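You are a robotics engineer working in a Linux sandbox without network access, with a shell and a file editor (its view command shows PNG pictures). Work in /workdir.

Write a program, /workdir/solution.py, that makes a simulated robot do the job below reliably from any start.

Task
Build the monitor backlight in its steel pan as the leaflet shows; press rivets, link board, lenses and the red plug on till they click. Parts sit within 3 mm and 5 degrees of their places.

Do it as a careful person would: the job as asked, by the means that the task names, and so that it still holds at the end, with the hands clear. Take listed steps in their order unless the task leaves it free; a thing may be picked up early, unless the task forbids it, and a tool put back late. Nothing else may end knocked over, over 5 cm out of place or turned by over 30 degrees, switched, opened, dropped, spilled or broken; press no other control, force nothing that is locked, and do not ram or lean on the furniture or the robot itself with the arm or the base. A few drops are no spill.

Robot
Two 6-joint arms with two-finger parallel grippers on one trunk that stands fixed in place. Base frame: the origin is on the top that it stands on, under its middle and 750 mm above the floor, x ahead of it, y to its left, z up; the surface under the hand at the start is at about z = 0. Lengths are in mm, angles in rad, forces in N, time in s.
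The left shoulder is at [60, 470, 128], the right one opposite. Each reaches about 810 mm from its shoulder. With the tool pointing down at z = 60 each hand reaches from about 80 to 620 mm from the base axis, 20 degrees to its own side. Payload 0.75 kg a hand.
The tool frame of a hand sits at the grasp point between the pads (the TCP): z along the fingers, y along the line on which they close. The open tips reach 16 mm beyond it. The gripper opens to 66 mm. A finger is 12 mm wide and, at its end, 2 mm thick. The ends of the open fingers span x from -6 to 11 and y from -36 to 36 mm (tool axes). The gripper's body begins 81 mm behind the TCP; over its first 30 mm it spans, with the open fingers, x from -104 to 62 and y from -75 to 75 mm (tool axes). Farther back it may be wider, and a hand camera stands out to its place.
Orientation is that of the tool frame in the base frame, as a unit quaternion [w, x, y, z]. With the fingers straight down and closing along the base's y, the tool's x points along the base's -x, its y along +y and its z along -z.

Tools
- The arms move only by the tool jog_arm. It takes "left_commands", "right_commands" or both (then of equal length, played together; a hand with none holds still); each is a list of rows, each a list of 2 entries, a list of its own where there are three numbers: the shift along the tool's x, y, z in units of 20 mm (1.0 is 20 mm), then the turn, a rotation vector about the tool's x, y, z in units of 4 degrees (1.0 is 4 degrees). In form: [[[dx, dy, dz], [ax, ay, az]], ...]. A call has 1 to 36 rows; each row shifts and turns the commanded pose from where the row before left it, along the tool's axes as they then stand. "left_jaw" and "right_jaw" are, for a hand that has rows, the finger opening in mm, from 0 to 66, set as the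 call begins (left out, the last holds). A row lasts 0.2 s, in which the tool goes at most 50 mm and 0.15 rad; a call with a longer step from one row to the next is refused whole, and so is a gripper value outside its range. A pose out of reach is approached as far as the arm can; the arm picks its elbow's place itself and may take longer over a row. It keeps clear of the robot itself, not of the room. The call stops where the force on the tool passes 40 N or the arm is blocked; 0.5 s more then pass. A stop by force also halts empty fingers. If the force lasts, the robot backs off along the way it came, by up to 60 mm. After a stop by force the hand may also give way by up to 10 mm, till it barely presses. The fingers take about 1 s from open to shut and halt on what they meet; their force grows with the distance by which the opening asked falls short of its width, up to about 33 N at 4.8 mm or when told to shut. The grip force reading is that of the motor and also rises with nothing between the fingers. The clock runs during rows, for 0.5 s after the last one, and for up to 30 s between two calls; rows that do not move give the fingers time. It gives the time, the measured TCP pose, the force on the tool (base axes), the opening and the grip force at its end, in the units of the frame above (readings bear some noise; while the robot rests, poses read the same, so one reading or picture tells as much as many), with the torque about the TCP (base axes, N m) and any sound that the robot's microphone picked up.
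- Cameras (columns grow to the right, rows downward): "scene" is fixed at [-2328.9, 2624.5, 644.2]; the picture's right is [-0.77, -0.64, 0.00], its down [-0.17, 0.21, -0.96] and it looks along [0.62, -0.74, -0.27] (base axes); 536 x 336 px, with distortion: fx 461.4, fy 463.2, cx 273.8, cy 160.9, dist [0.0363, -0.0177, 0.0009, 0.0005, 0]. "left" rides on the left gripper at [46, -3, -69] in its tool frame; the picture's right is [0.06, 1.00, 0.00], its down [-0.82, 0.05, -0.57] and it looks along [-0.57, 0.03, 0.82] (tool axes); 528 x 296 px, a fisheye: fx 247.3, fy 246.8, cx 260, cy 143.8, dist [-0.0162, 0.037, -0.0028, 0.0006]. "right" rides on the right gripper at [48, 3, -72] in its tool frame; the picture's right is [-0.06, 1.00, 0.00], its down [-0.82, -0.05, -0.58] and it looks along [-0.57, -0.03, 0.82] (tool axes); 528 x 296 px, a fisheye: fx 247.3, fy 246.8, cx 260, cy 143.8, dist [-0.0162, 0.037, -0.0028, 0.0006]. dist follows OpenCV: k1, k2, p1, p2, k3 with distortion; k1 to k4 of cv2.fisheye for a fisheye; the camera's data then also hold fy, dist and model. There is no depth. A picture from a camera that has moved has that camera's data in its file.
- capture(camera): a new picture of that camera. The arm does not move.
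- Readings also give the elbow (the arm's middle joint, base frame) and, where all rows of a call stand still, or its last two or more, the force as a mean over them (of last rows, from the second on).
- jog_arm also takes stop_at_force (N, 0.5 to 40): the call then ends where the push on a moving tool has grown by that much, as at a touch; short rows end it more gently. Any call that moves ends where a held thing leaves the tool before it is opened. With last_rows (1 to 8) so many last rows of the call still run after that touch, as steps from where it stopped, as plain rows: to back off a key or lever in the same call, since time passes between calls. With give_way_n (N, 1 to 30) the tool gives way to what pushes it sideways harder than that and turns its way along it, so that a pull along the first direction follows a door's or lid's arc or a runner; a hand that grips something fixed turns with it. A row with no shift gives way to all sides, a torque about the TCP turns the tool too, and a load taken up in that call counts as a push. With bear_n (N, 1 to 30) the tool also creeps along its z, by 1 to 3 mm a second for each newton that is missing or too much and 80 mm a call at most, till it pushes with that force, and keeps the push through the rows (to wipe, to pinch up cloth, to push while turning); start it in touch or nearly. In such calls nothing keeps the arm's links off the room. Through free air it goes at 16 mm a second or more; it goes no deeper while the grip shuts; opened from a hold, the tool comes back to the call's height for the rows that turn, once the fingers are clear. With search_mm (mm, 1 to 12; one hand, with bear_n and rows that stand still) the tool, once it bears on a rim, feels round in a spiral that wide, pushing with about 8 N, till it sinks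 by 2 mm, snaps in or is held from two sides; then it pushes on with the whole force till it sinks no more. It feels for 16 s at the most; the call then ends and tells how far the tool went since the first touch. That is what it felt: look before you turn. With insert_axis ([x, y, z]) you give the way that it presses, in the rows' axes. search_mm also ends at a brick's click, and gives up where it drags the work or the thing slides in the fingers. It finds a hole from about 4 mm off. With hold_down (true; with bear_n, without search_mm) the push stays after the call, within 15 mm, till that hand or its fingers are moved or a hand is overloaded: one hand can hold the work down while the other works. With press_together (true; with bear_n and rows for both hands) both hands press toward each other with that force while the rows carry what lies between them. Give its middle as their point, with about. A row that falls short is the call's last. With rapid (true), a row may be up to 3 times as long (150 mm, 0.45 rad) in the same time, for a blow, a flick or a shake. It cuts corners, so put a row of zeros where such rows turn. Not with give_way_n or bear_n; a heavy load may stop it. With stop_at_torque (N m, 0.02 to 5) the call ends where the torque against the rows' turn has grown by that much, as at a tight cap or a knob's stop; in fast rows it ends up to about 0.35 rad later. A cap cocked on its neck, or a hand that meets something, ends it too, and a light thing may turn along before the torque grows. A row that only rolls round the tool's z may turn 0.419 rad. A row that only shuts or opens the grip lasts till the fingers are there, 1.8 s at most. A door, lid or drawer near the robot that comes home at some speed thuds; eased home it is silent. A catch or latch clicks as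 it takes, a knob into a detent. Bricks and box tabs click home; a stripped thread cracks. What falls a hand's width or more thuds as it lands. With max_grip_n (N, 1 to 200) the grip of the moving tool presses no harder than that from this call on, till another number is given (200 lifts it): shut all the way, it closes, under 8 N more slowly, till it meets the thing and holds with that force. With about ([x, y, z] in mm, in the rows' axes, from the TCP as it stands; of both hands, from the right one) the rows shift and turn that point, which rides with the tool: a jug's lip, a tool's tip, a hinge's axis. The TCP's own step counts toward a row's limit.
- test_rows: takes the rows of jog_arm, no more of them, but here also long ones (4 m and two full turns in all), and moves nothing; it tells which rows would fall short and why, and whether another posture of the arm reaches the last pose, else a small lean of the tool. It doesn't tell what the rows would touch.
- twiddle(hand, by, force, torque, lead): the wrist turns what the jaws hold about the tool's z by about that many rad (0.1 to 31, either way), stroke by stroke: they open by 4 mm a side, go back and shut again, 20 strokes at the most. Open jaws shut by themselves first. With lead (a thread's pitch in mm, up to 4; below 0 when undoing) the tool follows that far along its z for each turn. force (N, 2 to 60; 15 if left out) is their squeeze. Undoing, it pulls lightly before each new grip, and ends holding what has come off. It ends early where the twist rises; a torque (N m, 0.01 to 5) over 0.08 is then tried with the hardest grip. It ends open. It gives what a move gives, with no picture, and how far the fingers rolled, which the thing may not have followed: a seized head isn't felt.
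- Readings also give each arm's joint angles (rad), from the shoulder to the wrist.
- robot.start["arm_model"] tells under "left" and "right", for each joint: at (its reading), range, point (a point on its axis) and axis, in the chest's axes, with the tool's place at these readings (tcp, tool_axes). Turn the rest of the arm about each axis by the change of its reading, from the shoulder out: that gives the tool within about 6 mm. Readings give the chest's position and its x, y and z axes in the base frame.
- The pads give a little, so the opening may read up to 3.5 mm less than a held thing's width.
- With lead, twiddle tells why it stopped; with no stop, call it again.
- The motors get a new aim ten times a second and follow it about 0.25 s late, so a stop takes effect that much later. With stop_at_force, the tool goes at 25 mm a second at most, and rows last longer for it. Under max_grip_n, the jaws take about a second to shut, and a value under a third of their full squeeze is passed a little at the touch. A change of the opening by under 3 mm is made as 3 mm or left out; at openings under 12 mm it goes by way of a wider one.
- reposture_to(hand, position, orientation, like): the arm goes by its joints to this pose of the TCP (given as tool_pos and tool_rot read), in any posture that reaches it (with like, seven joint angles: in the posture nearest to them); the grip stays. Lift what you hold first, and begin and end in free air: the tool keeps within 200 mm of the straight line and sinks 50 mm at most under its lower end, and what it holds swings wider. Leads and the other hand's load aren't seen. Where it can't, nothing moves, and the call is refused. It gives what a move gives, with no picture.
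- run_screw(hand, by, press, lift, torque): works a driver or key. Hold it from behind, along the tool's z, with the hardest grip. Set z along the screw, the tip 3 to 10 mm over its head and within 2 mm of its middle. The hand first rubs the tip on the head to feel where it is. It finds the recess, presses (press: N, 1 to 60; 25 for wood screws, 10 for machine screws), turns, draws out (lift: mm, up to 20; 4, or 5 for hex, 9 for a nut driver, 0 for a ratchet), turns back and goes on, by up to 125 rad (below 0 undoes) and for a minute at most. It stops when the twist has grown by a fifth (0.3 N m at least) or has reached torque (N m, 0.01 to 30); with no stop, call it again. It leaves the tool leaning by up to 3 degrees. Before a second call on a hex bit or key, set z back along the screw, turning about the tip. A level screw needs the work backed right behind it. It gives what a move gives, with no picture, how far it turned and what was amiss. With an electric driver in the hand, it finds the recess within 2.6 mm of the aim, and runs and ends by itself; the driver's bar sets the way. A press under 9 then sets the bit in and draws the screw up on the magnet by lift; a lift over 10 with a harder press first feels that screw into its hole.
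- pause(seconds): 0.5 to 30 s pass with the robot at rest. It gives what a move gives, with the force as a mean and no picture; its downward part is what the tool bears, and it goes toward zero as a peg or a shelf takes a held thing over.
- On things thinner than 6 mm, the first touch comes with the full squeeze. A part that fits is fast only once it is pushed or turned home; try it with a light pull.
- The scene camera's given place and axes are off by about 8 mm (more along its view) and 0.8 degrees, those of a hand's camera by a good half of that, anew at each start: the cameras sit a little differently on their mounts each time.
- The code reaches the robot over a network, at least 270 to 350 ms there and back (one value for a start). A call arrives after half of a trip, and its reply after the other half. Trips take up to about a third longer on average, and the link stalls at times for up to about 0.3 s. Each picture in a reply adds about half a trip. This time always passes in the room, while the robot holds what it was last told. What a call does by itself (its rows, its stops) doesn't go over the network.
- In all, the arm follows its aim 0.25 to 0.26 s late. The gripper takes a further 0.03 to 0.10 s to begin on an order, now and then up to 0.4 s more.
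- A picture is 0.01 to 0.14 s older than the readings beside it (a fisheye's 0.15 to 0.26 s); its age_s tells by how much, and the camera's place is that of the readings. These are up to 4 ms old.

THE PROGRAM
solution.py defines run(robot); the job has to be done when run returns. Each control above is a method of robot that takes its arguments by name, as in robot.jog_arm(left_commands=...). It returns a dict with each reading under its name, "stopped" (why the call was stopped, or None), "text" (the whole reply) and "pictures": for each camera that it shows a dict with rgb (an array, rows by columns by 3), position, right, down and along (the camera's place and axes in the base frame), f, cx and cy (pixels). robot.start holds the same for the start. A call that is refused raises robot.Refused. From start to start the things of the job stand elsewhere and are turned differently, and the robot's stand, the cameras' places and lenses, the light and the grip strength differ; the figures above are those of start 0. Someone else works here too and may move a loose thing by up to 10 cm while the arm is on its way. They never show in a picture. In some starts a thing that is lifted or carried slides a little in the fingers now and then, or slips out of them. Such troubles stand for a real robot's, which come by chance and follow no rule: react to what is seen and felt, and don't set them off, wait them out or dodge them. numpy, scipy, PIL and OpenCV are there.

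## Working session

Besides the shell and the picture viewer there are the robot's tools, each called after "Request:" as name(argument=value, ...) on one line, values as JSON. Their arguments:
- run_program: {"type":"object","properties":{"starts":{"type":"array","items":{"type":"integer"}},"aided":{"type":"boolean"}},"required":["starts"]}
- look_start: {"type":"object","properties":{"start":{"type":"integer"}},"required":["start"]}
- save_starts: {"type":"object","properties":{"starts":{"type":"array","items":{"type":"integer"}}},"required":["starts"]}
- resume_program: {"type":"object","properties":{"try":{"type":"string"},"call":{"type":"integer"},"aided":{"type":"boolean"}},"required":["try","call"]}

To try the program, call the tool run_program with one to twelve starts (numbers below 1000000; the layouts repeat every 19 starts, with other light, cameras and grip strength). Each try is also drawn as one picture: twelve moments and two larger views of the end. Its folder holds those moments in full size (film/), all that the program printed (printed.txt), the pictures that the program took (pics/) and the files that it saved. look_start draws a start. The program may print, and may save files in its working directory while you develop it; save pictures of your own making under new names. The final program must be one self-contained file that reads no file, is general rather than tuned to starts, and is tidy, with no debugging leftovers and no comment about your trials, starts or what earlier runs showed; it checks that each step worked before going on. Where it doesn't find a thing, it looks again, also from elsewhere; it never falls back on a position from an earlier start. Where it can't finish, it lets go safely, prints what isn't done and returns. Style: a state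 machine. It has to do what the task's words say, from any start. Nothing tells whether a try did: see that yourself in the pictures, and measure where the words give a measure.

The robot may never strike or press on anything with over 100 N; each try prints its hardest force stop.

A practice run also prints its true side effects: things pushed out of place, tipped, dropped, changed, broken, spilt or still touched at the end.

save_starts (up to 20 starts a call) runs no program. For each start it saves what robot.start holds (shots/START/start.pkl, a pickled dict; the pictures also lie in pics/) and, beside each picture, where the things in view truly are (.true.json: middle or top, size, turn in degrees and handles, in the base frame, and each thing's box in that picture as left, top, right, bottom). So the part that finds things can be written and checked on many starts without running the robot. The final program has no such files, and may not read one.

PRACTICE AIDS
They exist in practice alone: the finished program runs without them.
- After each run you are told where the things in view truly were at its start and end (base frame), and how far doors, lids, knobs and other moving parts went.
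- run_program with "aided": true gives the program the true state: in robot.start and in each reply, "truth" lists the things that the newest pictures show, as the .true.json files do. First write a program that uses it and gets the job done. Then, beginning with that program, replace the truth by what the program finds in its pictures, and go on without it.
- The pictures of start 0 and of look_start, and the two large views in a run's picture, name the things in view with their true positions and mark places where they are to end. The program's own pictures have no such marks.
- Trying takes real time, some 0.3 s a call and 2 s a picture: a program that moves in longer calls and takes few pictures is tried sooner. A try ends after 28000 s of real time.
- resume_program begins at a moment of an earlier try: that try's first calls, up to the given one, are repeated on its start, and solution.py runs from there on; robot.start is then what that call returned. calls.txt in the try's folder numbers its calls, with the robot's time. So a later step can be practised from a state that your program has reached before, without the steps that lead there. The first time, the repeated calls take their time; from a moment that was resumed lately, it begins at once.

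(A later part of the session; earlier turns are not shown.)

```bash
cd /workdir; ls; wc -l src/*
```

```text
__pycache__
base.py
build.py
crop.py
dev.py
ed.py
exp.py
final.py
fing.pkl
fing2.pkl
geo.py
kit1.pkl
lay.py
lg.sh
mont.py
p1.py
p2.py
pics
runs
shots
solution.py
src
start0
stub.py
t1.py
t10.py
t11.py
t12.py
t13.py
t14.py
t15.py
t16.py
t17.py
t18.py
t19.py
t2.py
t20.py
t21.py
t22.py
t3.py
t30.py
t31.py
t32.py
t33.py
t34.py
t4.py
t5.py
t6.py
t7.py
t8.py
t9.py
v
      0 src/__pycache__
    102 src/a_math.py
    307 src/b_vision.py
    102 src/c_shapes.py
     95 src/d_arm.py
    165 src/e_move.py
    104 src/f_cell.py
    171 src/g_parts.py
    187 src/h_plan.py
      6 src/head.txt
    221 src/i_find.py
    236 src/j_work.py
    335 src/k_job.py
   2031 total
```

```bash
cd /workdir; cat src/head.txt src/a_math.py src/d_arm.py src/e_move.py
```

```text
"""Builds the monitor backlight in its pan: two light bars, two rivets, the link board, six lenses, the red plug.

The hand cameras find the kit and the parts by fitting their shapes to the edges in the pictures; the same fits
calibrate the arms. A state machine (class Job, at the end) then takes one seat after the other: it looks at a part,
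grasps it, measures it over its seat, feels it in, and pushes till it clicks. Lengths are in mm, forces in N.
"""
import copy
from enum import Enum, auto

import cv2
import numpy as np
from scipy.sparse import coo_matrix
from scipy.sparse.csgraph import connected_components
from scipy.spatial import ConvexHull
from scipy.spatial.transform import Rotation

# ---------------------------------------------------------------- rigid motions

DEG = np.pi / 180
EX, EY, EZ = np.eye(3)


def unit(v):
    v = np.asarray(v, float)
    return v / (np.linalg.norm(v, axis=-1, keepdims=True) + 1e-12)


def norm(v):
    return float(np.linalg.norm(v))


def merit_of(entry):
    return entry[0]


def rot(vector):
    return cv2.Rodrigues(np.array(vector, float))[0]


def rotvec(matrix):
    return Rotation.from_matrix(matrix[:3, :3]).as_rotvec()


def pose(position=(0, 0, 0), rotation=None):
    rotation = np.eye(3) if rotation is None else rotation
    out = np.zeros(np.broadcast_shapes(np.shape(position)[:-1], rotation.shape[:-2]) + (4, 4))
    out[..., :3, :3], out[..., :3, 3], out[..., 3, 3] = rotation, position, 1
    return out


def inv(frame):
    return pose(-frame[:3, :3].T @ frame[:3, 3], frame[:3, :3].T)


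def apply(frame, points):
    return np.asarray(points, float) @ frame[:3, :3].T + frame[:3, 3]


def exp6(twist):
    return pose(twist[:3], rot(twist[3:]))


def log6(frame):
    return np.r_[frame[:3, 3], rotvec(frame)]


def shifted(frame, offset):
    return pose(frame[..., :3, 3] + offset, frame[..., :3, :3])


def wrap(angle, period=2 * np.pi):
    return (angle + period / 2) % period - period / 2


def about(axis, angle):
    """Rotations about the x (0), y (1) or z (2) axis."""
    a, b = (axis + 1) % 3, (axis + 2) % 3
    out = np.zeros(np.shape(angle) + (3, 3))
    out[..., axis, axis] = 1
    out[..., a, a] = out[..., b, b] = np.cos(angle)
    out[..., b, a] = np.sin(angle)
    out[..., a, b] = -out[..., b, a]
    return out


def turned(axis, angle):
    return pose(rotation=about(axis, angle))


def pointing(heading, lean=0.0):
    """A tool that points down, turned about the vertical, then leaning so that its camera looks steeper."""
    return about(2, heading) @ np.diag([-1.0, 1, -1]) @ about(1, lean)


def spread_out(frames, points):
    """The points as each of several frames carries them."""
    return points @ np.swapaxes(frames[..., :3, :3], -1, -2) + frames[..., None, :3, 3]


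def line(start, end, step=30.0):
    """Poses on the straight way from one pose to another, without the first."""
    shift, turn = end[:3, 3] - start[:3, 3], rotvec(inv(start) @ end)
    count = int(np.ceil(max(norm(shift) / step, norm(turn) / 0.12) - 1e-6))
    return [pose(start[:3, 3] + shift * k / count, start[:3, :3] @ rot(turn * k / count)) for k in range(1, count + 1)]


def note(*words):
    print("   ", *(round(float(w), 2) if isinstance(w, (float, np.floating)) else w for w in words))
from c_shapes import *
# ---------------------------------------------------------------- one arm: geometry and its errors

UPPER_ARM, FOREARM, WRIST = np.array([59.55, 0, 300.0]), 300.0, 199.7
TOOL = rot(EY * np.pi / 2)
TIP = pose((3.4, 0, 15.5))              # between the fingers' ends, seen from the TCP
FOCUS = pose((0, 0, 100))               # ahead of a camera, where its errors are measured
READING_COVER = np.diag(np.array([0.15, 0.15, 0.15, 0.0012, 0.0012, 0.0012]) ** 2)
JOINT_LOW = np.array([-3.0, -1.7, 0.42, -2.9, 0.2, -3.0])
JOINT_HIGH = np.array([3.0, 1.18, 3.0, 2.9, 2.15, 3.0])


class Kinematics:
    """Joint angles to fingertips in the kit's frame, with the errors that pictures have revealed."""

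    def __init__(self, side):
        self.side, self.sign = side, -1.0 if side == "left" else 1.0
        self.shoulder = np.array([60, -470 * self.sign, 128])
        self.offsets, self.base = np.zeros(6), np.eye(4)
        along = unit([-0.579, -0.0345 * self.sign, 0.8147])
        across = unit(np.cross(along, np.cross([-0.0602 * self.sign, 0.998, 0], along)))
        self.camera = self.mount = pose((48, 0, -88), np.c_[across, np.cross(along, across), along])
        self.mount_weight = np.diag(1 / np.array([6, 6, 6, 0.01, 0.01, 0.01]) ** 2)
        self.sightings, self.cover = [], np.eye(18)

    def chain(self, q):
        """The joints' axes, a point on each, and the TCP, all in the base frame."""
        s = self.sign
        first = about(2, s * q[0])
        second = first @ about(1, q[1])
        third = second @ about(1, q[2] - np.pi / 2)
        fourth = third @ about(0, s * q[3])
        fifth = fourth @ about(1, q[4])
        elbow = self.shoulder + second @ UPPER_ARM
        wrist = elbow + third[:, 0] * FOREARM
        axes = np.array([s * EZ, first[:, 1], first[:, 1], s * third[:, 0], fourth[:, 1], s * fifth[:, 0]])
        points = np.array([self.shoulder, self.shoulder, elbow, wrist, wrist, wrist])
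        return axes, points, pose(wrist + fifth[:, 0] * WRIST, fifth @ about(0, s * q[5]) @ TOOL)

    def solve(self, tcp):
        """The joint angles for TCP poses in the base frame; the arm is stretched where one is too far."""
        to = tcp[..., :3, 3] - tcp[..., :3, 2] * WRIST - self.shoulder
        upper, skew, span = norm(UPPER_ARM), np.arctan2(UPPER_ARM[0], UPPER_ARM[2]), np.linalg.norm(to, axis=-1)
        lift = np.arccos(np.clip((upper ** 2 + span ** 2 - FOREARM ** 2) / (2 * upper * span), -1, 1))
        fold = np.arccos(np.clip((upper ** 2 + FOREARM ** 2 - span ** 2) / (2 * upper * FOREARM), -1, 1))
        turn = np.arctan2(to[..., 1], to[..., 0])
        shoulder = np.arctan2(np.hypot(to[..., 0], to[..., 1]), to[..., 2]) - lift - skew
        elbow = np.pi - fold + skew
        rest = about(1, np.pi / 2 - shoulder - elbow) @ about(2, -turn) @ tcp[..., :3, :3] @ TOOL.T
        return np.stack([self.sign * turn, shoulder, elbow,
                         self.sign * np.arctan2(rest[..., 1, 0], -rest[..., 2, 0]),
                         np.arccos(np.clip(rest[..., 0, 0], -1, 1)),
                         self.sign * np.arctan2(rest[..., 0, 1], rest[..., 0, 2])], -1)

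    def tip_at(self, q):
        return self.base @ self.chain(q + self.offsets)[2] @ TIP

    def joints_for(self, tip):
        return self.solve(inv(self.base) @ tip @ inv(TIP)) - self.offsets

    def slopes(self, q, point):
        """How a point that rides on the hand shifts, and how the hand turns, with each joint."""
        axes, points, _ = self.chain(q + self.offsets)
        axes = axes @ self.base[:3, :3].T
        return np.r_[np.cross(axes, point - apply(self.base, points)).T, axes.T]

    def view_slopes(self, q):
        """The camera's focus and how it moves with the joints' offsets, the base and the camera's mount."""
        focus = self.tip_at(q) @ self.camera @ FOCUS
        base = np.eye(6)
        base[:3, 3:] = np.cross(np.eye(3), focus[:3, 3]).T
        return focus, np.c_[np.kron(np.eye(2), focus[:3, :3].T) @ np.c_[self.slopes(q, focus[:3, 3]), base], np.eye(6)]

    def calibrate(self, rounds=1):
        """Fits the errors to the sightings: (joint angles, the focus as seen, that pose's covariance)."""
        prior = np.diag(1 / np.r_[0.01, 0.02, 0.02, 0.04, 0.04, 0.06, 500, 500, 3, 0.005, 0.005, 1, np.ones(6)] ** 2)
        prior[12:, 12:] = self.mount_weight
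        for _ in range(rounds):
            state = np.r_[self.offsets, 0, 0, self.base[2, 3], rotvec(self.base)[:2], 0,
                          log6(inv(self.mount @ FOCUS) @ self.camera @ FOCUS)]
            information, pull = prior.copy(), -prior @ state
            rows = []
            for q, seen, cover in self.sightings:
                focus, slopes = self.view_slopes(q)
                rows.append((slopes, log6(inv(focus) @ seen), np.linalg.inv(cover + READING_COVER)))
            misses = np.array([miss @ weight @ miss for _, miss, weight in rows])
            for (slopes, miss, weight), trust in zip(rows, 1 / (1 + misses / max(15, 2 * np.median(misses)))):
                information += trust * slopes.T @ weight @ slopes
                pull += trust * slopes.T @ weight @ miss
            self.cover = np.linalg.inv(information)
            step = self.cover @ pull
            self.offsets = self.offsets + step[:6]
            self.base = exp6(step[6:12]) @ self.base
            self.camera = self.camera @ FOCUS @ exp6(step[12:]) @ inv(FOCUS)
        return misses
from d_arm import *
# ---------------------------------------------------------------- one arm: moving

STIFFNESS = np.array([83.0, 260.0, 230.0, 45.0, 80.0, 10.4]) * 1000     # N mm per rad
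SWING = np.array([7, 4, 5, 6, 6, 12]) / 1000        # the least that each joint turns on a precise approach
STILL = [[0, 0, 0], [0, 0, 0]]


class Interrupted(Exception):
    """A move was stopped short, or a held part has left the fingers."""


class Link:
    """The connection to the robot, with its latest readings and whether a part was heard to click home."""

    def __init__(self, robot):
        self.robot, self.readings, self.clicked = robot, dict(robot.start), False

    def call(self, name, **arguments):
        try:
            reply = getattr(self.robot, name)(**arguments)
        except self.robot.Refused as refusal:
            raise Interrupted(str(refusal)) from refusal
        self.readings.update({key: value for key, value in reply.items() if key.startswith(("left_", "right_"))})
        went_in, came_out = (str(reply.get("heard")).rfind(sound) for sound in ("snap", "pop"))
        if went_in != came_out:
            self.clicked = went_in > came_out
        return reply


class Arm(Kinematics):
    """Moves the fingertips to poses in the kit's frame, leading each joint by what holds it back.

    A Kalman filter keeps track of that: six frictions, the weight that makes the arm sag, six wandering offsets.
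    """

    def __init__(self, side, link):
        super().__init__(side)
        self.link = link
        self.aim = self.learnt_at = self.solve(self.tcp)
        self.drag = np.r_[3.2, 11.5, 9, 2, 3, 5, 8000, np.zeros(6)] / 1000
        self.doubt = np.diag(np.r_[1.2, 2.5, 2.5, 1, 1.5, 1.5, 2500, np.full(6, 3)] / 1000) ** 2
        self.blur, self.colours = 1.0, np.ones(3)       # of its camera
        self.load, self.hold = None, np.eye(4)          # the part that it holds, and that part's pose in the fingers
        self.gripped = 0.0                              # the opening at which it took the part

    def reading(self, name):
        return self.link.readings[f"{self.side}_{name}"]

    @property
    def tcp(self):
        w, x, y, z = self.reading("tool_rot")
        return pose(self.reading("tool_pos"), Rotation.from_quat([x, y, z, w]).as_matrix())

    @property
    def joints(self):
        return self.solve(self.tcp)

    @property
    def tip(self):
        return self.tip_at(self.joints)

    @property
    def opening(self):
        return float(self.reading("grip_width"))

    @property
    def slipped(self):
        return self.load is not None and self.opening < self.gripped - 3

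    def command(self, name, **arguments):
        reply = self.link.call(name, **arguments)
        if reply["stopped"] or "now the measured one" in reply["text"]:
            self.aim = self.joints
            raise Interrupted(reply["stopped"] or "out of reach")

    def send(self, aims, speed=40.0, jaw=None, rest=0):
        """Plays joint aims as rows of tool steps, none of them longer than speed (mm)."""
        rows, reached, last = [], [], self.aim
        for aim in aims:
            count, excess = 0, 2
            while excess > 1:
                count = max(count + 1, int(count * excess))
                frames = [self.chain(q)[2] for q in np.linspace(last, aim, count + 1)]
                steps = np.array([log6(inv(a) @ b) for a, b in zip(frames, frames[1:])])
                excess = max(np.linalg.norm(steps[:, :3], axis=1).max() / speed,
                             np.linalg.norm(steps[:, 3:], axis=1).max() / 0.14, np.abs(aim - last).max() / count / 0.2)
            rows += [[(step[:3] / 20).tolist(), (step[3:] / (4 * DEG)).tolist()] for step in steps]
            reached += list(np.linspace(last, aim, count + 1)[1:])
            last = aim
        rows, reached = rows + [STILL] * rest, reached + [last] * rest
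        options = {} if jaw is None else {f"{self.side}_jaw": float(np.clip(jaw, 0, 66))}
        for first in range(0, len(rows), 36):
            self.command("jog_arm", **{f"{self.side}_commands": rows[first:first + 36]}, **options)
            self.aim = reached[first:first + 36][-1]
        if self.slipped:
            raise Interrupted("the fingers are empty")

    def anchor(self):
        """Makes the robot's aim the one that is kept here, from which rows let it drift."""
        tcp = self.chain(self.aim)[2]
        x, y, z, w = Rotation.from_matrix(tcp[:3, :3]).as_quat().tolist()
        self.command("reposture_to", hand=self.side, position=tcp[:3, 3].tolist(), orientation=[w, x, y, z],
                     like=list(self.reading("joint angles")))

    def leads(self, q, ways):
        """The matrix that turns the filter's state into each joint's lead; ways are 1, -1 or 0 for at rest."""
        hand = apply(self.tip_at(q), (0, 0, -95))
        return np.c_[np.diag(ways), self.slopes(q, hand)[2] / STIFFNESS, np.eye(6)]

    def scatter(self, q, shift, turn):
        """The covariance of the joints when the fingertips scatter by so many mm and rad."""
        back = np.linalg.pinv(self.slopes(q, self.tip_at(q)[:3, 3]))
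        return back @ np.diag(np.repeat([shift, turn], 3) ** 2) @ back.T

    def follow(self, path, **options):
        """Goes through these joint angles."""
        last, aims = self.joints, []
        for q in path:
            lead = self.leads(q, np.sign(q - last) * (np.abs(q - last) > 6e-4)) @ self.drag
            if not aims and np.abs(lead + last - self.aim).max() > 0.008:
                aims.append(self.aim + 0.8 * (lead + last - self.aim))
            aims.append(q + lead)
            last = q
        self.send(aims, **options)

    def rise(self, height, **options):
        """Moves the fingertips straight up."""
        self.follow(self.joints_for(np.array(line(self.tip, shifted(self.tip, height * EZ), 15))), **options)

    def lower(self, tip, clear=0.0, touching=False, jaw=None):
        """Comes slowly down to a pose, straight from clear above it, with every joint turning one way only."""
        end, near, top = self.joints_for(shifted(tip, np.outer((0, clear, clear + 6), EZ)))
        ways = np.where(end - top > -1e-3, 1, -1)
        top = near - ways * np.maximum((near - top) * ways, SWING)
        below = tip[2, 3] + clear - self.tip[2, 3]
        self.follow([self.joints_for(shifted(self.tip, below * EZ)), top] if below > 1 else [top], jaw=jaw)
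        self.anchor()
        kept = np.exp(-np.abs(end - self.learnt_at).max() / 1.2)
        fade = np.r_[np.ones(7), np.full(6, kept)]
        self.drag, self.doubt, self.learnt_at = self.drag * fade, self.doubt * np.outer(fade, fade), end
        self.doubt[7:, 7:] += (1.01 - kept ** 2) * self.scatter(end, 1.2, 0.003)
        leads = self.leads(end, ways)
        self.send([q + leads @ self.drag for q in (near, end)[:1 + (clear > 0)]], speed=4)
        free = self.slopes(end, tip[:3, 3])[:2 if touching else 6]
        noise = self.scatter(end, 0.35, 0.0023) + np.eye(6) * 0.0008 ** 2
        self.learn(free @ leads, free @ (self.aim - self.joints), free @ noise @ free.T)

    def learn(self, leads, seen, noise):
        miss, cover = seen - leads @ self.drag, leads @ self.doubt @ leads.T + noise
        cover = cover * max(1, miss @ np.linalg.solve(cover, miss) / 25)
        gain = self.doubt @ leads.T @ np.linalg.inv(cover)
        self.drag, self.doubt = self.drag + gain @ miss, self.doubt - gain @ leads @ self.doubt

    def bear(self, force, shifts=((0, 0, 0),)):
        """Pushes down with this force where the fingertips are, swaying by the shifts."""
        aims = []
        for shift in shifts:
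            tip = shifted(self.tip, np.array(shift, float))
            q = self.joints_for(tip)
            aims.append(q + self.leads(q, np.zeros(6)) @ self.drag - force * self.slopes(q, tip[:3, 3])[2] / STIFFNESS)
        self.send(aims, speed=10)

    def jaws(self, opening):
        self.send([], jaw=opening, rest=3)
```

```bash
cd /workdir; cat src/j_work.py
```

```text
from i_find import *
# ---------------------------------------------------------------- the two arms at the kit

# The first pictures: the left TCP's x, y, z, heading and lean in the base frame; the right one mirrors it.
FIRST_VIEWS = ((270, 200, 200, -10, 20), (330, 130, 170, -75, 15), (260, 30, 160, -110, 5),
               (250, 60, 130, 20, 10), (300, 170, 130, -40, -10))
OVERVIEWS = ((-50, -190), (-50, -320), (110, -320), (120, -170), (120, -20), (90, 130), (0, 215), (-90, 0))
WIDER_VIEWS = ((0, -40), (-150, -170), (-70, -420), (60, -420), (190, -330), (110, 260), (-100, 250), (-150, 100))
FOUND = 0.9             # the least merit of a part that is really there


class Cell:
    """Both arms, what is known of the parts, and the ways to look and move among them."""

    def __init__(self, robot):
        self.link = Link(robot)
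        self.arms = [Arm("left", self.link), Arm("right", self.link)]
        self.pan = Part(PAN, np.eye(4), seated=True)
        self.parts, self.seats = [self.pan], list_seats(self.pan)
        self.floor = None
        self.refuted = []           # (kind, middle) where a closer look or the fingers found no such part

    def other(self, arm):
        return self.arms[arm is self.arms[0]]

    def things(self, without=None):
        held = [arm.load for arm in self.arms]
        return [(KIT, np.eye(4))] + [part.thing for part in self.parts if part is not without and part not in held]

    def landmarks(self):
        return [(KIT, np.eye(4))] + [part.thing for part in self.parts if part.seated and part.kind in (PAN, BAR)]

    def ground(self, without=None):
        return Ground(self.things(without)[1:], self.floor)

    def missing(self, kind):
        return kind.count - sum(part.kind is kind for part in self.parts)

    def snap(self, arm):
        picture = Picture(self.link.call("capture", camera=arm.side)["pictures"][arm.side])
        picture.joints, picture.opening, picture.blur = arm.joints, arm.opening, arm.blur
        place_picture(arm, picture)
        return picture

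    def look(self, arm):
        """A picture, with its colours balanced and its pose checked against the kit."""
        picture, other = self.snap(arm), self.other(arm)
        hand = [(solids, other.tip @ place) for solids, place in fingers(other.opening) + [(BODY, np.eye(4))]]
        picture.hiding = hand + [(a.load.kind.solids, a.tip @ a.hold) for a in self.arms if a.load]
        factors = picture.balance(self.things())
        if factors is None:
            picture.tint(arm.colours)
        else:
            arm.colours = factors
        fit = fit_camera(picture, self.landmarks(), (1.5, 1.5, 1.5, 0.008, 0.008, 0.008), ((2, 3), (1, 3), (1, 2)))
        if fit.support > 0.35 and fit.count > 80:
            arm.sightings.append((picture.joints, picture.frame @ FOCUS, 2 * fit.cover))
            arm.calibrate()
        place_picture(arm, picture)
        if fit.count > 80:
            fit_camera(picture, self.landmarks(), (0.3, 0.3, 0.3, 0.002, 0.002, 0.002), ((1, 2),))
        picture.hiding = hand
        return picture

    def calibrate(self, arm, lift):
        """Finds the kit and the arm's errors from pictures of the kit as it is delivered. Gives them if they agree."""
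        side, pictures = -arm.sign, []
        kit = self.landmarks() + [(BAR.solids, pose((0, y, REST_TOP), about(2, np.pi / 2))) for y in REST_YS]
        for x, y, z, heading, lean in FIRST_VIEWS:
            tcp = pose((x, side * y, z + lift), pointing(side * heading * DEG, lean * DEG))
            arm.follow([arm.solve(tcp)], jaw=66, rest=1)
            pictures.append(self.snap(arm))
        fit_mount(arm, pictures)
        if fit_arm(arm, pictures, kit) < 3:
            return []
        arm.blur = fit_blur(pictures, kit)
        return pictures

    def park(self, arm):
        spot = arm.base @ pose((270, -arm.sign * 340, 130), pointing(arm.sign * 0.55))
        if norm(arm.tip[:3, 3] - spot[:3, 3]) > 40:
            if self.floor is None:
                arm.follow([arm.joints_for(spot)])
            else:
                self.swing(arm, spot)
            arm.anchor()

    def travel(self, arm, tip, **options):
        self.park(self.other(arm))
        self.swing(arm, tip, **options)

    def swing(self, arm, tip, **options):
        """Rises, goes over whatever lies between, and comes down to the pose."""
        ground, start = self.ground(), arm.tip
        points = np.r_[BODY_POINTS, FINGER_POINTS[::3] + FINGER_WAYS[::3] * arm.opening]
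        if arm.load:
            points = np.r_[points, apply(arm.hold, arm.load.kind.points[::4])]
        ends = [t if t[2, 3] > TRAVEL - 14 else raised(t) for t in (start, tip)]
        first, last = (arm.joints_for(t) for t in ends)
        count = 1 + int(max(np.abs(last - first).max() / 0.12, norm(tip[:3, 3] - start[:3, 3]) / 30))
        tips = np.array([arm.tip_at(q) for q in np.linspace(first, last, count + 1)])
        level = np.linspace(ends[0][2, 3], ends[1][2, 3], count + 1)
        tips = shifted(tips, np.maximum(level - tips[:, 2, 3], 0)[:, None] * EZ)
        lifts = np.clip(14 - ground.gap(spread_out(tips, points), 8), 0, 90) * (count > 1)
        lifts = (lifts[:, None] - 12 * np.abs(np.subtract.outer(*[np.arange(count + 1)] * 2))).max(0)
        tips = list(shifted(tips, lifts[:, None] * EZ))
        arm.follow(arm.joints_for(np.array(line(start, tips[0]) + tips[1:] + line(tips[-1], tip))), **options)

    @staticmethod
    def facing(arm, point):
        return np.arctan2(*(point - apply(arm.base, arm.shoulder))[1::-1])

    def viewpoint(self, arm, point, ground, lean, heading, ahead):
        """A pose near the given lean and heading that has the point so far ahead of the fingers, and its cost."""
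        turns, leans = (v.ravel() for v in np.meshgrid(np.arange(-150, 151, 15), np.arange(-35, 41, 5)))
        rotations = pointing(self.facing(arm, point) + turns * DEG, leans * DEG)
        tips = pose(point - rotations @ ahead, rotations)
        tips = shifted(tips, np.maximum(TRAVEL - 10 - tips[:, 2, 3], 0)[:, None] * EZ)
        costs = 0.4 * rate_hand(arm, ground, tips) + ((leans - lean) / 33) ** 2 + ((turns - heading) / 81) ** 2
        costs[finger_gap(ground, tips, np.full(len(tips), 66.0), 8) < 6] = np.inf
        return tips[costs.argmin()], costs.min()

    def views(self, point, angles, ahead):
        """Pictures of a point, one for each (lean, heading), by the arm that is better placed."""
        ground, point = self.ground(), np.array(point, float)
        plans = [[self.viewpoint(arm, point, ground, *pair, ahead) for pair in angles] for arm in self.arms]
        costs = [np.mean([min(cost, 20) for _, cost in plan]) + 0.002 * norm(arm.tip[:3, 3] - point)
                 for arm, plan in zip(self.arms, plans)]
        arm, pictures = self.arms[np.argmin(costs)], []
        for tip, cost in plans[np.argmin(costs)]:
            if np.isfinite(cost):
                self.travel(arm, tip, jaw=66, rest=1)
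                pictures.append(self.look(arm))
        return pictures

    def close_views(self, part, turn=0):
        ahead = (-12, 0, 85) if part.kind is BAR else (8, 0, 42)
        return self.views(part.middle, ((-22, 35 + turn), (12, -20 + turn)), ahead)

    def overviews(self, spots, turn=0):
        return [picture for spot in spots for picture in self.views((*spot, 10), [(20, turn)], (-30, 0, 100))]

    def sockets(self, kind):
        """Where such a part may stand upright: in a holder, or in a seat that is not known to be taken."""
        return HOLDERS.get(kind, []) + [seat.place for seat in self.seats
                                        if seat.kind is kind and seat.tried and seat.on.part and not seat.part]

    def credit(self, kind, sightings):
        """The sightings that are to be believed, the best first; those in places that proved empty count less."""
        rated = []
        for merit, place in sightings:
            doubts = sum(k is kind and norm(spot - apply(place, kind.middle)) < 9 for k, spot in self.refuted)
            rated.append((merit - 0.25 * min(doubts, 2), place))
        return [place for merit, place in sorted(rated, key=merit_of, reverse=True) if merit > FOUND]

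    def take_stock(self, pictures):
        """Adds the parts that are missing, as far as the pictures show them; large ones come first."""
        for kinds in ((BAR, LINK, PLUG), (LENS, RIVET)):
            kinds = [kind for kind in kinds if self.missing(kind)]
            traces = Traces(pictures, self.things(), self.floor) if kinds else None
            for kind in kinds:
                for place in self.credit(kind, traces.sightings(kind, self.missing(kind) + 2, self.sockets(kind))):
                    part = Part(kind, place)
                    if self.missing(kind) and all(norm(p.middle - part.middle) > 10 for p in self.parts if not p.seated):
                        self.parts.append(part)

    def find_again(self, part, pictures):
        """Corrects the part's place by close pictures. Gives whether they show it near where it was."""
        traces = Traces(pictures, self.things(part), self.floor)
        found = self.credit(part.kind, traces.sightings(part.kind, 2, self.sockets(part.kind), part.place))
        if found:
            part.place = found[0]
        return bool(found)

    def doubt(self, part):
        self.refuted.append((part.kind, part.middle))

    def watch(self, holder):
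        """A picture of what one hand holds, taken from the side by the other; none if there is no room for that."""
        arm, kind, place = self.other(holder), holder.load.kind, holder.tip @ holder.hold
        marks = apply(place, [(0, 0, kind.points[:, 2].min()), (0, 0, 0), kind.middle])
        turns, leans, sights, spans = (v.ravel() for v in np.meshgrid(
            np.arange(-60, 61, 15) * DEG, np.arange(-30, 21, 5) * DEG, np.array([30, 42, 54]) * DEG, (150, 180, 210)))
        rotations = pointing(self.facing(arm, marks[1]) + turns, leans)
        rays = (rotations @ about(1, -sights))[..., 2]
        tips = pose(marks[1] - spans[:, None] * rays - rotations @ arm.camera[:3, 3], rotations)
        ground, outline = self.ground(), np.r_[BODY_POINTS, HAND.points[-len(FINGER_POINTS)::3]]
        between = inv(holder.tip) @ tips
        room = np.minimum(*(HAND.distance(spread_out(frames, outline)).min(1) for frames in (between, np.linalg.inv(between))))
        hand = [(solids, holder.tip @ frame) for solids, frame in fingers(holder.opening) + [(BODY, np.eye(4))]]
        hidden = sum(weight * (cast(mark, -rays, hand)[0] > 0) for mark, weight in zip(marks, (3, 1, 0.3)))
        own = unit(marks[1] - (holder.tip @ holder.camera)[:3, 3])
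        costs = (0.4 * rate_hand(arm, ground, tips) + hidden + spans / 60 + 3 * (rays @ own) ** 2
                 + 10 * (rays[:, 2] + 0.57) ** 2 + 0.05 * np.maximum(60 - room, 0))
        costs[(room < 35) | (finger_gap(ground, tips, np.full(len(tips), 66.0), 8) < 15)] = np.inf
        best = costs.argmin()
        note("watch", costs[best], room[best], hidden[best], spans[best], rays[best], rays[best] @ own)
        if not np.isfinite(costs[best]):
            return []
        self.swing(arm, tips[best], jaw=66, rest=1)
        picture = self.look(arm)
        self.park(arm)
        return [picture]

    def see_load(self, arm, pictures):
        """Finds where the held part sits between the fingers, also if it has slid. Gives how well that fits."""
        kind, pivot = arm.load.kind, arm.tip @ pose((0, 0, -1.5))
        turn, wide = 0.02 if kind is BAR else 0.06, 2.0 if len(pictures) > 1 else 1.0
        sigma = (0.7 * wide, 0.4, 0.4 * wide ** 2, 0.01 * wide, turn * wide, 0.02)
        tried = []
        for x, z, pitch in ((0, 0, 0), (3, 0, 0), (-3, 0, 0), (0, 3, 0), (0, 0, 3), (0, 0, -3), (0, 1, 7), (0, 1, -7)):
            start = pivot @ exp6(np.array([x, 0, z, 0, pitch * turn, 0.0])) @ inv(pivot) @ arm.tip @ arm.hold
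            fit = Fit(pictures, [(kind.solids, start)], self.things(), pivot, sigma, ((2, 4), (1, 3), (1, 2)), 2.0)
            tried.append((fit.support - 0.1 * bool(tried), fit.motion @ start))
            note("load", (x, z, pitch), fit.support, fit.count, fit.twist[:3], fit.twist[3:] / DEG, fit.spread[:3])
            if tried[0][0] > 0.6:
                break
        support, arm.load.place = max(tried, key=merit_of)
        arm.hold = inv(arm.tip) @ arm.load.place
        return support

    def see_seat(self, pictures, seat):
        """Finds where the pan has got to in its jig, and then the part that bears the seat. Gives how well that fits."""
        built, bearer = [part for part in self.parts if part.seated], seat.on.part
        others = [(KIT, np.eye(4))] + [part.thing for part in self.parts if not part.seated]
        fit = Fit(pictures, [part.thing for part in built], others, pose(seat.place[:3, 3]),
                  (0.6, 0.6, 0.1, 0.0005, 0.0005, 0.004), ((1, 3), (1, 2)))
        for part in built:
            part.place = fit.motion @ part.place
        note("pan", fit.support, fit.count, fit.twist[:3], self.pan.place[:3, 3])
        if bearer is not self.pan:
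            fit = Fit(pictures, [bearer.thing], [part.thing for part in built if part is not bearer] + others,
                      pose(seat.place[:3, 3]), (0.8, 0.4, 0.05, 0.0005, 0.0005, 0.006), ((1, 4), (1, 2)), 2.0)
            bearer.place = fit.motion @ bearer.place
            note("bearer", fit.support, fit.count, fit.twist[:3], "off", seat.place[:3, 3] - seat.drawn[:3, 3])
        return fit.support
```

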